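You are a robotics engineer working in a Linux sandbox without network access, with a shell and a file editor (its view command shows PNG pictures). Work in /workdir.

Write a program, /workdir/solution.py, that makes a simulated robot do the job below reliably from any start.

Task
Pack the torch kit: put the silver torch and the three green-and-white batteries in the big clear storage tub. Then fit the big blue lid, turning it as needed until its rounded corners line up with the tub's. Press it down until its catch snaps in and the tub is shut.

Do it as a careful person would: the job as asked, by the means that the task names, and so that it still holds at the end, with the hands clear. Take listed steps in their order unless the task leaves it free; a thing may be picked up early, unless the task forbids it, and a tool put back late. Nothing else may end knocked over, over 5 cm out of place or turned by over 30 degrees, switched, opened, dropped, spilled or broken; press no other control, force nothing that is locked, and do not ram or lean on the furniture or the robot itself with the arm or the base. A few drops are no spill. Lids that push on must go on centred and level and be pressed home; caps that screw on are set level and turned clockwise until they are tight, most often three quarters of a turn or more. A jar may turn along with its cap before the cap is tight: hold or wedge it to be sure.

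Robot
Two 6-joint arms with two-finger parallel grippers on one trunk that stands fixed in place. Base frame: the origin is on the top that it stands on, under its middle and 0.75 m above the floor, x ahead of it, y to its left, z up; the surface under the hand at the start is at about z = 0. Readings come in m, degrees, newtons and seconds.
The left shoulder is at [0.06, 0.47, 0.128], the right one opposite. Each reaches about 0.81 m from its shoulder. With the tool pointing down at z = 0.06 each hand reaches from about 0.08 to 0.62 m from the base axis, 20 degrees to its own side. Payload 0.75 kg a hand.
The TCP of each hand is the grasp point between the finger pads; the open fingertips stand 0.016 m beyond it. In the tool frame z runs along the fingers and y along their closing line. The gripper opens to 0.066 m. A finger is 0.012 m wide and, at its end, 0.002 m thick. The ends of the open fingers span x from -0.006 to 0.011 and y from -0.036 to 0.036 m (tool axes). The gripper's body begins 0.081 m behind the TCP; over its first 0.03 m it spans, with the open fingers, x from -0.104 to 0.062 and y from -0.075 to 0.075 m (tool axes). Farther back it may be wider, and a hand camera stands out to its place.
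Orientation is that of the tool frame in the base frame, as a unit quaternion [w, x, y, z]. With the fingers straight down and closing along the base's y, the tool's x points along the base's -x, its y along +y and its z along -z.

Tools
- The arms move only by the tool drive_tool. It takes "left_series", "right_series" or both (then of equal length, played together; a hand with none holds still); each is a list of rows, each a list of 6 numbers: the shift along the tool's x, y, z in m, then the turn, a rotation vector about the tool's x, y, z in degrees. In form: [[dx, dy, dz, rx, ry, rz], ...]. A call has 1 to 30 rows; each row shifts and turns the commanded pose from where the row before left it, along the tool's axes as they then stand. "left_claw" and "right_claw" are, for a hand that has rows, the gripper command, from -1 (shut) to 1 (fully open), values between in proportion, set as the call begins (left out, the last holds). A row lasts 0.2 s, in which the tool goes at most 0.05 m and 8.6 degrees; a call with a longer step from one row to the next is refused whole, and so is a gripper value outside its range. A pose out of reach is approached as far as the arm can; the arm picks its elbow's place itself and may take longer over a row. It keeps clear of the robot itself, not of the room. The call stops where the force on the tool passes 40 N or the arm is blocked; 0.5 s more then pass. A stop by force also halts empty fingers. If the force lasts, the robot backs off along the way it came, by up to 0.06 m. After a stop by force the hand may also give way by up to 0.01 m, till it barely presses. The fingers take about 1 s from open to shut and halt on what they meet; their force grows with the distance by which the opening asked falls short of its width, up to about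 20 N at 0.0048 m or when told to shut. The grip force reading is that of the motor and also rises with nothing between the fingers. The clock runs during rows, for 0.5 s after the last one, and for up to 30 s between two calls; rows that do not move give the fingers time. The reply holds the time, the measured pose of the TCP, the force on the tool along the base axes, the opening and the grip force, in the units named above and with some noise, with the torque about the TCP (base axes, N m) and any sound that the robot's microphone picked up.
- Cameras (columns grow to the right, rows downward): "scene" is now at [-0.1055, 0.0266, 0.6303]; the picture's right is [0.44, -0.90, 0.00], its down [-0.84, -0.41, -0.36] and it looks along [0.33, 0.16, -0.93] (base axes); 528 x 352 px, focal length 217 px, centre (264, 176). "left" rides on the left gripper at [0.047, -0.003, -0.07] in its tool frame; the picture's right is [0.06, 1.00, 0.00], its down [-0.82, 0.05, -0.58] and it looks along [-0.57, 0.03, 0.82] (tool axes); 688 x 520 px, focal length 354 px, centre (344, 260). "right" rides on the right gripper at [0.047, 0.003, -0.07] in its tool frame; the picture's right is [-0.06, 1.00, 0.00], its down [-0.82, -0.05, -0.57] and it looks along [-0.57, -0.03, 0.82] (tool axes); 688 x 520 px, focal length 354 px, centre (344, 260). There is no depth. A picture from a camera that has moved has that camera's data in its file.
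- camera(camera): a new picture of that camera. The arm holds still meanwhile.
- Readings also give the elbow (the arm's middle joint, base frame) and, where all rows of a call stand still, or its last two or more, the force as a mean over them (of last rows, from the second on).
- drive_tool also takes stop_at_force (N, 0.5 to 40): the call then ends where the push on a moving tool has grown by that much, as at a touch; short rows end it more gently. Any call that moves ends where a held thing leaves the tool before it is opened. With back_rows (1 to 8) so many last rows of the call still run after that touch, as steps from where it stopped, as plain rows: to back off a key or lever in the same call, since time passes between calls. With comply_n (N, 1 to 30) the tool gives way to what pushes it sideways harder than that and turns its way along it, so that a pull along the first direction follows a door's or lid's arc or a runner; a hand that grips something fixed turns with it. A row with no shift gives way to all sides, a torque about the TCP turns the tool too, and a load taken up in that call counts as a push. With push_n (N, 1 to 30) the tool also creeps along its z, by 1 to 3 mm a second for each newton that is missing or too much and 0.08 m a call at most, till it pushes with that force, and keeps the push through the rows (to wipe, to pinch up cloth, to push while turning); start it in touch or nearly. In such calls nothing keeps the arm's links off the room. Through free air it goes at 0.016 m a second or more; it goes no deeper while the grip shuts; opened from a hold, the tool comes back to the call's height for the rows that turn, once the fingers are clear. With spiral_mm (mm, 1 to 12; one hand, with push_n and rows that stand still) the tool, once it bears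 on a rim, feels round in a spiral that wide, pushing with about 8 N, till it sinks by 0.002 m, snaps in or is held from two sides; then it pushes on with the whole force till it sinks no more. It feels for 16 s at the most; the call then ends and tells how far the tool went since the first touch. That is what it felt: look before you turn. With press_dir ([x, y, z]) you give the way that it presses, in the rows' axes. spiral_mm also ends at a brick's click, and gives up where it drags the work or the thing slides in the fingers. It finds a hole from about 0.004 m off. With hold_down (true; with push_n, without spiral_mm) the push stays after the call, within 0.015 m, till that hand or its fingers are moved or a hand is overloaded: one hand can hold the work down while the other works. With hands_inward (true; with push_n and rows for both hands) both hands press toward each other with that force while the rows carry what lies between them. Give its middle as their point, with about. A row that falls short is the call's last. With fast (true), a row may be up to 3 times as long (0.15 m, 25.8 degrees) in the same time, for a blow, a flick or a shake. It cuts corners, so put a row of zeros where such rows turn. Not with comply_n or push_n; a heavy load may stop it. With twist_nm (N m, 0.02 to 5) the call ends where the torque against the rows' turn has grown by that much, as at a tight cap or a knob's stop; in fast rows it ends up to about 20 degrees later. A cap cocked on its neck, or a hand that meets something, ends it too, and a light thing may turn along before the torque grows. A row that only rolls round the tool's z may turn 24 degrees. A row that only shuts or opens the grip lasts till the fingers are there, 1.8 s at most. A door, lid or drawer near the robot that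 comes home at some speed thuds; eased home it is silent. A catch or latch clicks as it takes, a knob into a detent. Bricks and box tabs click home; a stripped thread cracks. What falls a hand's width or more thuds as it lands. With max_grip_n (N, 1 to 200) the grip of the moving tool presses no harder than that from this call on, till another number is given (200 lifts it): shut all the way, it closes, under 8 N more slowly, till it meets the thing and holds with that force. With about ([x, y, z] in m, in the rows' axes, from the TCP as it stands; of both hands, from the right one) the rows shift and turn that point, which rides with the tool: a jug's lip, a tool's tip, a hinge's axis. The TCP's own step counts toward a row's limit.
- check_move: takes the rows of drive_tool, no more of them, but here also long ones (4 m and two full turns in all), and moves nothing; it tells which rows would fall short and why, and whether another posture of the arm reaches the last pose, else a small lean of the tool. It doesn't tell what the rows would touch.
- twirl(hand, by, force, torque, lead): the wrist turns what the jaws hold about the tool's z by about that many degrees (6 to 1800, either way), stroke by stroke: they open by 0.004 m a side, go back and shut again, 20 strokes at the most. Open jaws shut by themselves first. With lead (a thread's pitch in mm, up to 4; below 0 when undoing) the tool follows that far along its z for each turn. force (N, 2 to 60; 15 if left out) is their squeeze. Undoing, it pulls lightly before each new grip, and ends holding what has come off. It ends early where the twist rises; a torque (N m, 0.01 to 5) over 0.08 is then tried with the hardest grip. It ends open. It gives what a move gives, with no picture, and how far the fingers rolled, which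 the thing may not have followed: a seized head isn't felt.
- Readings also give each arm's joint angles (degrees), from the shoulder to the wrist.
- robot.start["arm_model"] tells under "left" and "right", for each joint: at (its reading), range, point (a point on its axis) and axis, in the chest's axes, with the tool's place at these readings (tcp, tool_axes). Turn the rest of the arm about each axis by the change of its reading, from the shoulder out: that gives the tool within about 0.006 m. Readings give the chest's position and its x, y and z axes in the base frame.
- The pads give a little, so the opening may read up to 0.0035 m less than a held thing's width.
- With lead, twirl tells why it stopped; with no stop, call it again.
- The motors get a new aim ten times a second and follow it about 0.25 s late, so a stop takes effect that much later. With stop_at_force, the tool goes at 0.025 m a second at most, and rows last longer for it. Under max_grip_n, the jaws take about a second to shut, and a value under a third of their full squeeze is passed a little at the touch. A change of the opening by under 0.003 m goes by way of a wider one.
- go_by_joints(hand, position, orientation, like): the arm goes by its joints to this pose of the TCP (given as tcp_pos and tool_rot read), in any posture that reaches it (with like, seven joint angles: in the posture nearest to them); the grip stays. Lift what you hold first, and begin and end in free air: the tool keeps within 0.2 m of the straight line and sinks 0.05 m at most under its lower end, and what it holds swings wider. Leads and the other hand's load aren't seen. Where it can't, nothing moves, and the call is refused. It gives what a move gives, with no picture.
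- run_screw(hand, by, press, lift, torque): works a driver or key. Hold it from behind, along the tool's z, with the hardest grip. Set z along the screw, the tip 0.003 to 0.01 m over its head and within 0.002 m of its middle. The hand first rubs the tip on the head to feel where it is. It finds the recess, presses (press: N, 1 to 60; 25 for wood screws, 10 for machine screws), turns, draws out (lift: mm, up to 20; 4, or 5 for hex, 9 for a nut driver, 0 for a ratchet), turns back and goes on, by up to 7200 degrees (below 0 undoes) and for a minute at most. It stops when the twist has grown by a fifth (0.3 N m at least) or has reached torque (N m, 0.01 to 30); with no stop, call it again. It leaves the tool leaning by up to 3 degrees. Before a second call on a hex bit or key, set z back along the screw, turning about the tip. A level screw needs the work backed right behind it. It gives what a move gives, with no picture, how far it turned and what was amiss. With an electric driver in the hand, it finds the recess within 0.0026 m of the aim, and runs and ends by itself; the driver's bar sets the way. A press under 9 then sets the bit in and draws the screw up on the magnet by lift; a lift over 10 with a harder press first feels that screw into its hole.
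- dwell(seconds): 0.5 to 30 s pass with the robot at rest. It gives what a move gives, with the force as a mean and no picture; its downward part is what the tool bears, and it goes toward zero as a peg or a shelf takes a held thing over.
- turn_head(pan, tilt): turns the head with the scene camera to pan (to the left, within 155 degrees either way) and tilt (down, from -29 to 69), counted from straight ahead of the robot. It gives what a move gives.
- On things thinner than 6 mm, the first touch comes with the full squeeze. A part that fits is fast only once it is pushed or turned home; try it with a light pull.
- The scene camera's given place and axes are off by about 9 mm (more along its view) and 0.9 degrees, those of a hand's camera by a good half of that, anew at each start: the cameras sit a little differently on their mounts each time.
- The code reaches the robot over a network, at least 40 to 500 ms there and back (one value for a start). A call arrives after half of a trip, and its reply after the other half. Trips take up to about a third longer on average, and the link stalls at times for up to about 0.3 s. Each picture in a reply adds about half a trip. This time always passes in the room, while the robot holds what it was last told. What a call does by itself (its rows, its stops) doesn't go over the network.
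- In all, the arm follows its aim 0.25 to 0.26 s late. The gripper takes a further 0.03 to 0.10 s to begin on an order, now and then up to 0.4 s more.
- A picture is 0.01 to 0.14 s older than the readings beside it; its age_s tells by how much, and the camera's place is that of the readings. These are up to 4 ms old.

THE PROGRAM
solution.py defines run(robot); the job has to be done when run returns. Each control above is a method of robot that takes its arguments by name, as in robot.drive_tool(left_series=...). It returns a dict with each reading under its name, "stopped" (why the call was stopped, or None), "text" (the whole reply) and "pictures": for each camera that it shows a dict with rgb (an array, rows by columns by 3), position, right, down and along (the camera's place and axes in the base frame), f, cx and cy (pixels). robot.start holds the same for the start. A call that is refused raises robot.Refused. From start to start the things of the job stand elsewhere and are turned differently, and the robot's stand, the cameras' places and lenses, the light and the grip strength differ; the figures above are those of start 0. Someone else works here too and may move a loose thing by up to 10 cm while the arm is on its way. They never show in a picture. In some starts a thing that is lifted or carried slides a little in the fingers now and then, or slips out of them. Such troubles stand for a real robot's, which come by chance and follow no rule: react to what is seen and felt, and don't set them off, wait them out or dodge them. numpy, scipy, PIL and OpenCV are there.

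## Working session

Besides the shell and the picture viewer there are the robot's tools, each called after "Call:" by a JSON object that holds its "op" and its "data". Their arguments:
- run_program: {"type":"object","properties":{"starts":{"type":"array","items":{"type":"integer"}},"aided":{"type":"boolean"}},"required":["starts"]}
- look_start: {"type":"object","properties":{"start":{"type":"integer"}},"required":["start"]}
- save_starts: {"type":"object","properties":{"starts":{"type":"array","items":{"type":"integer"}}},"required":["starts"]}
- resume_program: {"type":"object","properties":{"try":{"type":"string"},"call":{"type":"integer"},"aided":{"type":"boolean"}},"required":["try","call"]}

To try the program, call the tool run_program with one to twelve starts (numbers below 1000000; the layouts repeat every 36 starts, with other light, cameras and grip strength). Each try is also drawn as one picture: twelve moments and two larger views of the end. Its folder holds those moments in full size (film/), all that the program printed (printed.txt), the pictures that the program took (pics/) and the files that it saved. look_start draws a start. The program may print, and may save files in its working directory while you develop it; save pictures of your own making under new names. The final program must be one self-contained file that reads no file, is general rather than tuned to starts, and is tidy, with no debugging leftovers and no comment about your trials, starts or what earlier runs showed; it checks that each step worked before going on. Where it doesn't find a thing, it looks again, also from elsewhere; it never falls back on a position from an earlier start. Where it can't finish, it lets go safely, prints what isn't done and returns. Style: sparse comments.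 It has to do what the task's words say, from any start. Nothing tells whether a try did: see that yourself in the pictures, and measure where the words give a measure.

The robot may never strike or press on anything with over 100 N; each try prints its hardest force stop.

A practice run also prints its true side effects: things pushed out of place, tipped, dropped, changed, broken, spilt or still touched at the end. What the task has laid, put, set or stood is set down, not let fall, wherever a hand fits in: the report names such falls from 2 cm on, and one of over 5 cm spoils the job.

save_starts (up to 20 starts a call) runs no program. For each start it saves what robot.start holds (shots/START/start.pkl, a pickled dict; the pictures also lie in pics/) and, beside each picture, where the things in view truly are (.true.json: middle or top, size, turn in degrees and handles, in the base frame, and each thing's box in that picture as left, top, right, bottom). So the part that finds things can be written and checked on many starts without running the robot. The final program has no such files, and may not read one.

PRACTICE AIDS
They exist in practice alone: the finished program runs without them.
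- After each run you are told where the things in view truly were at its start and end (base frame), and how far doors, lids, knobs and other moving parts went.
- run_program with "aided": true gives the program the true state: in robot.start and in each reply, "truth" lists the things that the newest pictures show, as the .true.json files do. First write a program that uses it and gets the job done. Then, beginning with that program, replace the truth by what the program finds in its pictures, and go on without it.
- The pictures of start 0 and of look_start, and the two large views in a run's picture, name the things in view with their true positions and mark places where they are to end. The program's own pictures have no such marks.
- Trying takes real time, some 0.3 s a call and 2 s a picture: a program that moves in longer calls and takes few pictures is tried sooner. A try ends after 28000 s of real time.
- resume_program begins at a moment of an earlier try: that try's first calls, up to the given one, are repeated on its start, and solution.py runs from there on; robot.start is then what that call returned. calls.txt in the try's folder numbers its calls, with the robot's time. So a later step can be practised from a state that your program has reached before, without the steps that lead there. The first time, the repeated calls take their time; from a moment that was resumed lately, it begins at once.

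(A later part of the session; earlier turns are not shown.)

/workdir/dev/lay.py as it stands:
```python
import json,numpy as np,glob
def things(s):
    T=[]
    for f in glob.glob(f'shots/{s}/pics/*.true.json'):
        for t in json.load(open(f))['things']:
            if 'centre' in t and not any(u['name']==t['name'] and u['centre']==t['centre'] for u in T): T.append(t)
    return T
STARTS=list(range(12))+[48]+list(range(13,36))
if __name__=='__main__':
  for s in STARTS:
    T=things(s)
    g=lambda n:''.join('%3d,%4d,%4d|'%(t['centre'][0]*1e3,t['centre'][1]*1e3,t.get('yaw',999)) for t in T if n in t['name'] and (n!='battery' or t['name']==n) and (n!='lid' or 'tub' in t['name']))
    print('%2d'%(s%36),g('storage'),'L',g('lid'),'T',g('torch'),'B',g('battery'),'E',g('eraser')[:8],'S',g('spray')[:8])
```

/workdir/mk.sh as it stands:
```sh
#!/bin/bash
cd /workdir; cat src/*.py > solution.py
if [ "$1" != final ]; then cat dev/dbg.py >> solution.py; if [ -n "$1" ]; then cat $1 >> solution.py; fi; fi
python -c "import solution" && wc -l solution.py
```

```bash
cd /workdir; sed -n 331,620p src/f_job.py; cat dev/dbg.py
```

```text
        for grip in sorted(options, key=lambda grip: grip.station.cost):
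            station, arm = grip.station, grip.station.arm
            key = grip.width, *np.round(grip.load.r[:, 0], 1)
            if least < station.cost + 1:
                break
            if len(tried[arm]) < (5 if best else 20) and key not in tried[arm] and arm.reaches(station, grip.opening):
                tried[arm].add(key)
                place = self.destination(grip)
                if place and station.cost + place.cost < least:
                    best, least = (grip, place), station.cost + place.cost
        return best

    def plan_drag(self, battery):
        arm = self.closest(battery.p)
        outward = (battery.p - arm.linkage.shoulder) * [1, 1, 0] / arm.radius(battery.p)
        options = sorted(grips(arm, battery, STYLES[BATTERY], 0.035 * outward), key=lambda grip: grip.station.cost)
        return next((grip for grip in options[:12] if arm.reaches(grip.station, grip.opening)), None)

    def plan_shove(self, battery, helpers):
        """A grip on one end of another battery and a shove with it, if there are any."""
        arm, holds = self.closest(battery.p), {}
        for helper in helpers:
            for grip in sorted(grips(arm, helper, BY_ONE_END), key=lambda grip: grip.station.cost):
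                holds.setdefault((*np.round(np.abs(grip.load.p), 3), grip.load.p[0] > 0), grip)
        options = [(grip, shove) for grip in holds.values() if grip.load.p[2] > 0.006
                   for shove in shoves(grip, battery)[:3]]
        for grip, shove in sorted(options, key=lambda pair: pair[0].station.cost + pair[1].cost)[:12]:
            if arm.reaches(shove, grip.width) and arm.reaches(grip.station, grip.opening):
                return grip, shove
        return None

    def inspect(self, thing, station=None):
        """Looks closely at a thing: with the nearest hand, or from near a station with the hand that goes there."""
        arm = self.use(station.arm if station else self.closest(thing.p))
        arm.grip(OPEN, 1)
        distances = (0.28, 0.36) if thing.kind is TORCH else (0.14, 0.24) if station else (0.17, 0.28)
        self.examine(thing, arm.view(thing.p, distances, (0, 40), [thing], station and station.entry))
        return arm

    def approach(self, grip):
        """Goes to the entry of a grip and corrects it by what the hand sees from there."""
        arm, thing = self.use(grip.station.arm), grip.thing
        arm.grip(grip.opening, 3)
        arm.go(grip.station.entry)
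        picture = arm.look()
        if thing.kind is BATTERY:
            self.examine(thing, picture)
        elif agreement(picture, thing) < 0.3:
            raise Trouble("the torch is not under the hand")
        grip, moved = grip.following(thing)
        if moved > 0.009:
            raise Trouble(f"the {thing.kind.name} is not under the hand")
        return grip

    def shove(self, battery, grip, shove):
        """Pushes a battery out with another one from where the robot lets no finger go."""
        self.inspect(grip.thing)
        self.inspect(battery, shove)
        plan = self.plan_shove(battery, [grip.thing])
        if not plan:
            raise Trouble("no way to push the battery out")
        (grip, shove), arm = plan, shove.arm
        self.take(self.approach(grip))
        arm.go(shove.entry)
        arm.lower(*shove.above(0.02))
        arm.settle(*shove.above(0.015), 0.003)
        self.land(arm, shove.p, shove.r)
        p = np.array([*shove.p[:2], arm.pose[0][2] + 0.001])
        arm.settle(p, shove.r, 0.002)
        battery.p = battery.p + 0.6 * shove.stroke
        arm.slide(p + shove.stroke, shove.r, 0.003)
        arm.slide(p + shove.stroke + 0.7 * shove.lead, shove.r)
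        self.put_back(arm)

    def drag(self, battery, grip):
        """Draws a battery out along the table with a light pinch that would not bear it."""
        self.inspect(battery, grip.station)
        grip = self.plan_drag(battery)
        if not grip:
            raise Trouble("no way to draw the battery out")
        self.close_on(self.approach(grip), grip.width - 0.002)
        arm, stroke = grip.station.arm, grip.station.stroke
        battery.p = battery.p + stroke
        arm.slide(arm.pose[0] + stroke + 0.001 * UP, arm.pose[1], 0.004)
        arm.grip(min(grip.width + 0.012, OPEN), 4)
        arm.slide(arm.pose[0] + 0.05 * UP, arm.pose[1])

    def extricate(self, battery):
        """Moves a battery away from an arm's base if it is hard to take there. Tells whether it did."""
        grip = self.plan_drag(battery)
        if grip and grip.station.cost + self.tries[battery, "take"] < 2.8:
            self.tries[battery, "take"] += 1
            return False
        plan = self.plan_shove(battery, [t for t in self.loose() if t.kind is BATTERY and t is not battery])
        if plan and (not grip or plan[1].cost + self.tries[battery, "shove"]
                     < grip.station.cost + 2 * self.tries[battery, "drag"]):
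            self.tries[battery, "shove"] += 1
            self.shove(battery, *plan)
        elif grip:
            self.tries[battery, "drag"] += 1
            self.drag(battery, grip)
        return bool(plan or grip)

    def stow(self, thing):
        self.landmarks.clear()
        arm = self.inspect(thing)
        if thing.kind is BATTERY and arm.radius(thing.p) < CRAMPED and self.extricate(thing):
            return
        plan = self.plan_move(thing)
        if plan and plan[0].station.arm is not arm:
            self.inspect(thing, plan[0].station)
            plan = self.plan_move(thing)
        if not plan:
            raise Trouble(f"no way to move the {thing.kind.name}")
        self.take(self.approach(plan[0]))
        plan[1].arm.rise(0.16)
        self.lay(*plan)

    def lay(self, grip, place):
        arm = place.arm
        for _ in range(4):
            arm.go(place.entry)
            if self.check_tub([arm.look(), self.overview(self.room.tub.p[1])], 0.005):
                place = self.destination(grip)
                if not place:
                    raise Trouble(f"no place for the {grip.thing.kind.name}")
                continue
            for height in (0.08, 0.02):
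                if height < place.lead[2] and arm.lower(*place.above(height)) > 0.015:
                    raise Trouble("something is in the way")
            self.set_down(arm, place.p, place.r)
            arm.slide(place.p + place.lead, place.r, 0.01)
            return
        raise Trouble("the tub does not stay in place")

    def pack(self):
        """One step of the packing. The battery that lies most in the open is kept till last, to push others with."""
        order = sorted(self.loose(), key=lambda thing: (thing.kind is BATTERY, self.closest(thing.p).radius(thing.p)))
        if order:
            thing = min(order, key=lambda thing: self.tries[thing] // 4 + 2 * (thing is order[-1]))
            self.tries[thing] += 1
            self.stow(thing)
        elif self.missing():
            if self.tries:
                self.look_into_tub()
            if self.missing():
                self.find_kit()
        else:
            for thing in self.look_into_tub():
                if any(stray.kind is thing.kind for view in self.tour(False) for stray in self.strays(*view)):
                    self.room.forget(thing)
            self.checked = not self.missing()

    # ---- the lid

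    def plan_lid(self, candidates):
        """A pinch on the lid and a way to hold it on the tub, with a free way between them."""
        options = [(grip, seat) for grip in candidates for seat in seats(grip, self.room.tub)]
        for grip, seat in sorted(options, key=lambda pair: pair[0].station.cost + pair[1].cost)[:12]:
            ends = [replace(end, p=end.p * [1, 1, 0] + LID_CARRY * UP)
                    for end in (grip.thing, absolute(grip.load, seat.p, seat.r))]
            if seat.arm.level_route(grip.load, *ends, [grip.thing]) \
                    and (seat.arm.load or seat.arm.reaches(grip.station, grip.opening)):
                return grip, seat
        raise Trouble("no way to bring the lid onto the tub")

    def watch(self, arm, expected=()):
        """Puts a hand where its camera sees the tub from the side, clear of what will come there."""
        room = self.room
        arm.grip(0.01, 1)
        with room.expecting(expected):
            for slants in ((48, 62), (30, 50)):
                with attempt("A view was left out"):
                    return arm.view(room.tub.p + 0.08 * UP, (0.33, 0.43), slants, [room.tub, room.lid])
        raise Trouble("no view of the tub")

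    def reference(self, observer, expected):
        """The tub as the hand that looks on sees it, errors of its camera included."""
        picture = self.watch(observer, expected)
        self.check_tub([picture, self.overview(self.room.tub.p[1])], 0.005, covered=True)
        return fit(self.room.tub, [picture], 0.005, rad(1), (6, 4, 3, 2, 2))

    def pinch(self, grip):
        room, arm = self.room, grip.station.arm
        arm.grip(grip.opening, 3)
        arm.go(grip.station.entry)
        room.lid = sight(room.lid, [arm.look(), self.overview(room.lid.p[1])], room.lid.p[2] < 0.005)
        grip, moved = grip.following(room.lid)
        if room.lid.score < 50 or moved > 0.013:
            raise Trouble("the lid is not under the hand")
        self.take(grip)
        self.link.snaps = 0

    def sight_held(self, arm, pictures):
        """Brings up to date how the lid hangs in the hand."""
        lid = sight(arm.held, pictures, upright=False)
        if lid.score < 45 * len(pictures):
            lid = tumbled([lid, arm.held], pictures, self.rng)
        if lid.score < 30:
            raise Trouble("the lid is not seen in the hand")
        arm.load = relative(lid, *arm.pose)

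    def steer(self, arm, tub, height, tolerance):
        """Brings the lid to a height above the tub as the other hand sees both. Fails if the tub has moved."""
        for _ in range(6):
            arm.settle(*arm.holding(over(tub, arm.held, height)), tolerance / 2)
            picture = self.other(arm).look()
            self.sight_held(arm, [picture])
            if height > 0.125 and self.check_tub([picture, self.overview(tub.p[1])], 0.009, covered=True):
                return False
            aside, askew = misfit(tub, arm.held, height)
            if aside < tolerance and askew < tolerance + 0.002:
                break
        return True

    def fit_lid(self):
        grip, seat = self.plan_lid([grip for arm in self.arms for grip in pinches(arm, self.room.lid)])
        arm, observer = seat.arm, self.other(seat.arm)
        arm.rest()
        tub = self.reference(observer, [arm.spheres(q) for q in (seat.entry, grip.station.entry)])
        self.pinch(grip)
        for _ in range(4):
            arm.slide(arm.pose[0] + (LID_CARRY - arm.held.p[2]) * UP, arm.pose[1], 0.008)
            self.sight_held(arm, [arm.look(), self.overview(arm.held.p[1])])
            arm.carry(over(self.room.tub, absolute(grip.load, seat.p, seat.r), LID_CARRY))
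            if all(self.steer(arm, tub, *stage) for stage in ((LID_CARRY, 0.02), (0.13, 0.004), (0.113, 0.0013))):
                arm.settle(*arm.holding(over(tub, arm.held, 0.108)), 0.001)
                self.set_down(arm, *arm.holding(over(tub, arm.held, LID_SEAT)))
                arm.slide(arm.pose[0] + 0.05 * UP, arm.pose[1], 0.008)
                self.room.lid = sight(self.room.lid, [observer.look()], upright=False)
                return
            grip, seat = self.plan_lid([replace(grip, thing=arm.held, load=arm.load)])
            tub = self.reference(observer, [arm.spheres(seat.entry)])
        raise Trouble("the tub does not stay in place")

    def press_lid(self):
        room = self.room
        middle = room.lid.p + LID_PANEL * UP
        stations = [station for arm in self.arms for station in presses(arm, room.lid, room.tub, middle)]
        if not stations:
            raise Trouble("no way to press on the lid")
        station = min(stations, key=lambda station: station.cost)
        arm = self.use(station.arm)
        arm.grip(0.002, 3)
        arm.go(station.entry)
        arm.lower(*station.above(0.006))
        arm.touch(station.p, station.r)
        for force in (22, 32):
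            arm.press(force)
            if self.link.snaps:
                break
        arm.slide(*station.above(0.05), 0.008)
        room.lid = sight(room.lid, [self.watch(arm)], upright=False)

    def shut(self):
        room = self.room
        if self.lid_handled:
            self.locate_lid()
        self.lid_handled = True
        if not self.link.snaps or misfit(room.tub, room.lid, LID_SEAT)[0] > 0.03:
            self.fit_lid()
        if misfit(room.tub, room.lid, LID_SEAT)[0] < 0.012 or self.link.snaps:
            self.press_lid()
            self.closed = self.link.snaps > 0 and misfit(room.tub, room.lid, LID_SEAT)[1] < 0.007


def run(robot):
    job = Job(robot)
    if job.insist(job.get_bearings, lambda: True, 2) and job.insist(job.pack, lambda: job.checked, 30):
        job.link.snaps = 0
        job.insist(job.shut, lambda: job.closed, 8)
    with attempt("Could not let go"):
        job.recover()
    with attempt("Could not park the arms"):
        job.use(None)
    for kind, count in (job.missing() if job.room.tub else KIT).items():
        print(f"Not done: {count} x {kind.name} not in the tub")
    print("The tub is shut." if job.closed else "Not done: the tub is not shut")


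# ---- diagnostics (development only)
import pickle as _pk, time as _tm, functools as _ft
np.set_printoptions(precision=1, suppress=True, linewidth=220)
_G={'truth':{},'t0':_tm.time(),'pics':[],'moved':{}}
def _tr(name): return [t for t in _G.get('last',[]) if t['name']==name and (name!='battery' or t['centre'][1]>-0.5)]
_NM={'torch':'torch','battery':'battery','tub':'clear storage tub','lid':'blue tub lid'}
def _err(th):
    c=_tr(_NM[th.kind.name])
    if not c: return 'no truth'
    t=min(c,key=lambda t:norm(np.array(t['centre'][:2])-th.p[:2]))
    dz=t['centre'][2]-{'tub':.054,'lid':.007,'torch':.004,'battery':0}[th.kind.name]
    return '%s at %s err %s yaw %.1f sc %.2f'%(th.kind.name,(th.p*1e3).round(),(th.p-[*t['centre'][:2],dz])*1e3,np.degrees(wrap(yaw_of(th.r)-rad(t['yaw']),min(th.kind.period,np.pi))),th.score)
_print=print
def _say(*a):
    with open('log.txt','a') as _f: _print('[%4d #%d]'%(_G['link'].readings['time_s'],_G.get('n',0)),*a,file=_f)
def print(*a): _say(*a); _print(*a)
_call=Link.call
def _c(self,control,**kw):
    _G['link']=self; _G['n']=_G.get('n',0)+1
    r=_call(self,control,**kw)
    if r.get('truth'): _G['last']=r['truth']
    if 'heard' in r['text']: _say([l for l in r['text'].split('\n') if 'heard' in l])
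    if r.get('stopped') and ('as much' not in r['stopped'] or _G.get('verbose')): _say('STOP',r['stopped'][:200])
    if control=='camera': _G['pics'].append(dict(n=_G['n'],cam=kw['camera'],data=r['pictures'][kw['camera']],truth=r.get('truth'),errors={e.name:e.error.copy() for e in [_G['job'].head]+[a.eye for a in _G['job'].arms]}))
    return r
Link.call=_c
def _wrap(cls,name,after=None,before=None):
    f=getattr(cls,name)
    def g(self,*a,**k):
        if before: before(self,*a,**k)
        r=f(self,*a,**k)
        if after: after(self,r,*a,**k)
        return r
    setattr(cls,name,g)
def _desc(st): r=st.r; return '%s c%.1f lean %d roll %d'%(st.arm.name+' elbow %d'%np.degrees(st.entry[2]),st.cost,np.degrees(np.arccos(-r[2,2])),np.degrees(np.arcsin(abs(r[2,1]))))
_wrap(Survey,'__init__',lambda s,r,*a:_G.update(job=s))
_wrap(Survey,'get_bearings',lambda s,r:(_say('bearings',_err(s.room.tub),'wall %.3f'%s.room.wall,[(len(c),(c[:,:2].mean(0)*1e3).round()) for c in s.room.clutter],'resid',np.array([norm(t.seen.p-t.landmark.p)*1e3 for t in s.sightings]),[(np.degrees(a.eye.error[:6]),a.eye.error[6:9]*1e3) for a in s.arms]),_ckpt('bearings')))
_wrap(Survey,'find',lambda s,r,k:_say('find',_err(r)))
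_wrap(Survey,'find_kit',lambda s,r:_say('kit',[_err(t) for t in s.loose()]))
_wrap(Survey,'examine',lambda s,r,t,p,*a:_say(' see',p.eye.name[0],_err(t),'el %d'%np.degrees(np.arcsin((p.position-t.p)[2]/norm(p.position-t.p)))),lambda s,t,p,*a:_G.update(z0=p.position[2]))
_wrap(Survey,'check_tub',lambda s,r,*a,**k:r and _say(' tub moved %.1f'%(r*1e3),_err(s.room.tub)))
_wrap(Survey,'take_stock',lambda s,r,*a:_say(' stock hidden',len(r),[_err(t) for t in s.packed()]))
_wrap(Job,'plan_shove',lambda s,r,*a:_say(' shove',r and (_desc(r[0].station),_desc(r[1]),(r[1].p*1e3).round(),(r[1].stroke*1e3).round())))
_wrap(Survey,'locate_lid',lambda s,r:_say('locate',_err(s.room.lid),'tilt %.0f'%np.degrees(np.arccos(s.room.lid.r[2,2])),_tr(_NM['lid'])))
_wrap(Job,'reference',lambda s,r,o,e:_say(' reference',(r.p-s.room.tub.p)*1e3,np.degrees(rotvec(r.r@s.room.tub.r.T)),r.score))
_wrap(Job,'plan_move',lambda s,r,t:r and _say(' grip',_desc(r[0].station),'w',r[0].width,r[0].opening,'place',_desc(r[1]),r[1].p*1e3))
_wrap(Job,'take',lambda s,r,g:_say(' took w %.4f'%g.station.arm.width,'from-plan',(s.taken_from.p-g.thing.p)*1e3,_err(g.station.arm.held)))
_wrap(Job,'set_down',lambda s,r,arm,p,R:_say(' laid pos-plan',(arm.pose[0]-p)*1e3,'lean %d'%np.degrees(np.arccos(-arm.pose[1][2,2])),'F',arm.link.readings[arm.name+'_ft_force']))
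_wrap(Job,'plan_drag',lambda s,r,*a:_say(' drag?',r and (_desc(r.station),r.opening)))
_wrap(Job,'drag',lambda s,r,b,g:_say(' dragged'))
_wrap(Job,'sight_held',lambda s,r,arm,P:len(P)>1 and _say(' held',_err(arm.held),'tilt %.0f'%np.degrees(np.arccos(arm.held.r[2,2])),'true',[t['tilt'] for t in _tr(_NM['lid'])],'w %.4f'%arm.width))
_wrap(Job,'recover',None,lambda s:_say('recover'))
_wrap(Job,'pack',None,lambda s:_ckpt('pack'))
_wrap(Job,'shut',None,lambda s:_ckpt('shut'))
_wrap(Job,'plan_lid',lambda s,r,c:_say(' pinch',_desc(r[0].station),(r[0].station.p-r[0].thing.p)*1e3,'seat',_desc(r[1]),(r[1].p-s.room.tub.p)*1e3))
_mf=misfit
def misfit(tub,lid,h):
    a,b=_tr(_NM['lid']),_tr(_NM['tub']); g=over(tub,lid,0); tw=np.degrees(rotvec(lid.r@g.r.T)); r=_mf(tub,lid,h)
    out='seen %s tw %s sc %d/%d'%((lid.p-g.p)*1e3,tw,lid.score,tub.score)
    if a and b: out+=' TRUE %s yaw %.0f tilt %s'%((np.array(a[0]['centre'])-[*b[0]['centre'][:2],0.007])*1e3,wrap(a[0]['yaw']-b[0]['yaw'],90),a[0]['tilt'])
    _say(' misfit',h,np.array(r)*1e3,out); return r
_wrap(Arm,'press',lambda s,r,f:_say(' press',f,s.pose[0]*1e3,s.link.readings[s.name+'_ft_force']))
def _ckpt(tag):
    j=_G['job']; tubs=list(dict.fromkeys(e.landmark for e in j.sightings)); d=lambda t:t and (t.kind.name,t.p,t.r,t.score)
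    _G.setdefault('ckpt',[]).append(dict(tag=tag,n=_G['n'],errors={e.name:e.error.copy() for e in [j.head]+[a.eye for a in j.arms]},tub=d(j.room.tub),lid=d(j.room.lid),things=[d(t) for t in j.room.things],clutter=j.room.clutter,wall=j.room.wall,aims=[a.aim for a in j.arms],facing=j.facing,tubs=[d(t) for t in tubs],sightings=[(e.picture.n,d(e.seen),e.seen.information,tubs.index(e.landmark)) for e in j.sightings]))
    _G.setdefault('cal',{}).update({e.picture.n:dict(cam=e.picture.eye.name,data=e.picture.data) for e in j.sightings})
_wrap(Picture,'__init__',lambda s,r,e,d:s.__dict__.update(n=len(_G.setdefault('made',[])),data=d) or _G['made'].append(0))
_ag=agreement
def agreement(p,t):
    r=_ag(p,t); _say(' agreement %.2f'%r); return r
_G['plays']=[]
_play=Arm.play
def _p(self,aims,opening=None,**o):
    rec=dict(n=_G.get('n',0)+1,arm=self.name,aims=np.array(aims),before=self.read,aim=self.aim,o=o,opening=opening,err=self.eye.error.copy()); _G['plays'].append(rec)
    try: return _play(self,aims,opening,**o)
    finally: rec.update(after=self.read,F=self.link.readings[self.name+'_ft_force'],w=self.width,t=self.link.readings['time_s'],stopped=self.link.readings['stopped'])
Arm.play=_p
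_drive=Arm.drive
def _d(self,path,**o):
    try: return _drive(self,path,**o)
    except Trouble as t:
        r=_G['plays'][-1]; _say('drive trouble',t,'aim',np.degrees(r['aims'][-1]),'read',np.degrees(r['after']),'rows',len(r['aims'])-1,'pos',self.pose[0]*1e3); raise
Arm.drive=_d
_rec=Job.recover
def _r(self):
    _G['setbacks']=_G.get('setbacks',0)+1
    if _G['setbacks']>_G.get('most',7): raise SystemExit('too many setbacks')
    return _rec(self)
Job.recover=_r
def _resume(robot,run,n):
    import types,glob
    C=_pk.load(open(glob.glob('/workdir/runs/%s/ckpt.pkl'%run)[0],'rb')); now=robot.start
    job=Job(types.SimpleNamespace(start=C['start'])); job.link.robot=robot; _G['start']=C['start']; _G['n']=n
    c=[c for c in C['ckpt'] if c['n']<=n][-1]
    if 'time_s' in now: job.link.readings=now
    else: job.link.call('dwell',seconds=0.5)
    _G['link']=job.link
    mk=lambda d:d and Thing({k.name:k for k in (TUB,LID,TORCH,BATTERY)}[d[0]],*d[1:])
    for e in [job.head]+[a.eye for a in job.arms]: e.error=c['errors'][e.name]
    for a,aim in zip(job.arms,c['aims']): a.margin=0.02; a.aim=aim if c['n']==n else a.read
    r=job.room; r.tub,r.lid,r.things,r.clutter,r.wall=mk(c['tub']),mk(c['lid']),[mk(t) for t in c['things']],c['clutter'],c['wall']
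    tubs=[mk(t) for t in c.get('tubs',[])]; eyes={e.name:e for e in [job.head]+[a.eye for a in job.arms]}
    for i,seen,info,k in c.get('sightings',[]):
        pic=Picture(eyes[C['cal'][i]['cam']],C['cal'][i]['data']); t=mk(seen); t.information=info; job.sightings.append(Sighting(pic,t,tubs[k]))
    return job
_run=run
def run(robot):
    _G['start']=robot.start
    try: RESUME(robot) if 'RESUME' in globals() else _run(robot)
    except SystemExit as e: print(e)
    finally:
        _say('end')
        _pk.dump(dict(pics=_G['pics'],plays=_G['plays'],start=_G['start']),open('dbg.pkl','wb'))
        _pk.dump(dict(ckpt=_G.get('ckpt'),start=_G['start'],cal=_G.get('cal')),open('ckpt.pkl','wb'))
```

```bash
cd /workdir; ./mk.sh; cp -r src /tmp/src_029; python dev/lay.py
```

```text
1918 solution.py
 0 247,  41, -93| L 173,-270, -90| T 141, 281,  89| B  58, 320,-109|225, 232, 167|156, 462, 139| E 223, 400 S 294, 570
 1 191,  70, -90| L 191,-220, -90| T 231, 256, -16| B  47, 389,   8|309, 468, -41|184, 393,  54| E 241, 450 S 
 2 290,  69, -90| L 290,-221, -90| T 250, 295,-103| B 167, 317,-136|370, 333,-126|196, 455,-127|345,-588, -90|396,-598, -89|369,-635, -93| E 340, 449 S 294, 570
 3 290,-117, -90| L 290,-407, -90| T 239, 113,  95| B 168,  61,-150|295, 214, -78|252, 302,  87| E 340, 263 S 
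 4 184,  20, -90| L 184,-270, -90| T 174, 220, -90| B  74, 186,-155|253, 333, -20| -1, 387, 116| E 234, 400 S 294, 570
 5 240,  62, -90| L  T 250, 284,  63| B  96, 374,  59|145, 337, -82|160, 449,  52|295,-588, -90|319,-635, -93|346,-598, -89| E 290, 442 S 244, 570
 6 290, -80, -90| L 290,-370, -90| T 231, 139,  47| B 108, 202, -67|271, 286, 160|170, 259, -30| E 340, 300 S 325, 570
 7 290, 141, -90| L 290,-149, -90| T 317, 338, 178| B 169, 376,-152|296, 456,-167|172, 544,  29| E  S 294, 620
 8 209,  23, -88| L  T 101, 228,  -2| B  41, 334, -16|318, 194, -35|237, 409, 114|295,-638, -90|319,-685, -93|346,-648, -89| E 290, 396 S 242, 518
 9 207,   8, 176| L 188,-270, -90| T 202, 192, -10| B  51, 336, -51|290, 338,-108|172, 355,-168|345,-588, -90|396,-598, -89|369,-635, -93| E 238, 400 S 294, 570
10 290,-116, -90| L 290,-406, -90| T 246,  54, 171| B 293, 260,-135|216, 132,-160|380, 178,  47| E 340, 264 S 
11 223, 107, 180| L 290,-232, -90| T 190, 288, -15| B 140, 388,  37|341, 261,  -6|264, 434, -53| E 340, 438 S 
12 229,  50,   3| L  T 143, 242, -12| B  69, 345, -12|139, 343, -99|232, 360,   6|295,-638, -90|319,-685, -93|346,-648, -89| E 290, 449 S 238, 512
13 185,  20, -90| L 185,-270, -90| T 173, 197,  13| B  41, 272,  18|153, 427,  67|282, 308,-100| E 235, 400 S 294, 570
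14 290, -57, -90| L 290,-347, -90| T 255, 118,   6| B 122, 157, -40|182, 262, 118|216, 337,  59| E 340, 323 S 294, 620
15 256, -30, -90| L 256,-320, -90| T 305, 153, 170| B 180, 214, -66|350, 277, 110|127, 258,-127| E 306, 350 S 294, 520
16 290, -63, -90| L 290,-353, -90| T 280, 137, -90| B 162, 295, 122|379, 180, -62|281, 347, 114| E 340, 317 S 294, 520
17 208,  30,  81| L 290,-264, -90| T 307, 222,  -7| B 186, 279,  40|366, 315, -91|239, 478,  97|345,-638, -90|396,-648, -89|369,-685, -93| E 340, 406 S 294, 520
18 290,  99, -90| L 290,-191, -90| T 249, 258,   2| B 127, 279,  59|221, 326, 126|160, 411, 169| E 340, 479 S 294, 570
19 229, -83,-178| L 290,-371, -90| T 206,  94,-173| B 296, 255, -82|374, 204, -56|133, 203,  23| E 340, 299 S 
20 244, -58, -99| L 290,-377, -90| T 336, 163,-160| B 133, 161,-117|274, 333,-113|267, 390,-176| E 340, 293 S 294, 570
21 290, -56, -90| L 290,-346, -90| T 323, 157,-130| B 111, 188,   7|243, 360, 100|219, 421, -25|345,-588, -90|396,-598, -89|369,-635, -93| E 340, 324 S 294, 570
22 266, -79, -89| L 290,-345, -90| T 184, 116, 159| B 217, 237,  39|378, 272, 173|240, 385,  -7| E 340, 325 S 294, 570
23 211, -48, -98| L 290,-327, -90| T 250, 205,   2| B 193, 148,   9|371, 278,  -2|276, 310,-152|345,-588, -90|396,-598, -89|369,-635, -93| E 340, 343 S 325, 570
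24 290,  32, -90| L 290,-258, -90| T 280, 232, -90| B 263, 441,-115|201, 248, -60|159, 415, 160| E  S 
25 282,  68, -95| L 290,-203, -90| T 312, 293,  -8| B 186, 500, -20|300, 380, 145|147, 410,  29| E  S 
26 230,  20, -90| L 230,-270, -90| T 220, 220, -90| B 156, 185,  93|346, 382,-120|226, 401,-173|345,-588, -90|396,-598, -89|369,-635, -93| E 280, 400 S 294, 570
27 290, -70, -90| L 290,-360, -90| T 312, 150,  70| B 198,  97, -88|266, 355,  45|221, 239, -72| E 340, 310 S 294, 520
28 290, -45, -90| L 290,-335, -90| T 151, 146, 171| B 274, 370,-141|381, 244,  40|312, 425,  21|345,-588, -90|396,-598, -89|369,-635, -93| E 340, 335 S 294, 570
29 302, -59,  91| L 290,-328, -90| T 314, 108,   1| B 216, 236, 118|343, 215, 156|132, 210, 130| E 340, 342 S 
30 266,  62,  88| L 247,-270, -90| T 149, 225,   2| B 210, 445, 176|329, 297, -66|106, 358,  18|345,-588, -90|396,-598, -89|369,-635, -93| E 297, 400 S 294, 570
31 290, -65, -90| L 290,-355, -90| T 280, 135, -90| B 373, 257,  19|347, 155,-156|375, 320,  82| E 340, 315 S 294, 520
32 290,-101, -90| L 290,-391, -90| T 327,  94,-178| B 379, 169, 152|218, 163,  39|169, 310,-139| E 340, 279 S 
33 290,-139, -90| L 290,-429, -90| T 205,  44,  16| B 123, 229, -84|343, 156, 160|158, 158, 138| E 340, 241 S 
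34 290,-163, -90| L 290,-453, -90| T 280,  37, -90| B 148, 127, -88|350, 121,  97|120, 245,  46| E 340, 217 S 294, 520
35 203,  20, -90| L 203,-270, -90| T 279, 219,  23| B 125, 225,  78|154, 421,  37| 81, 384, -94| E 253, 400 S 244, 570
```

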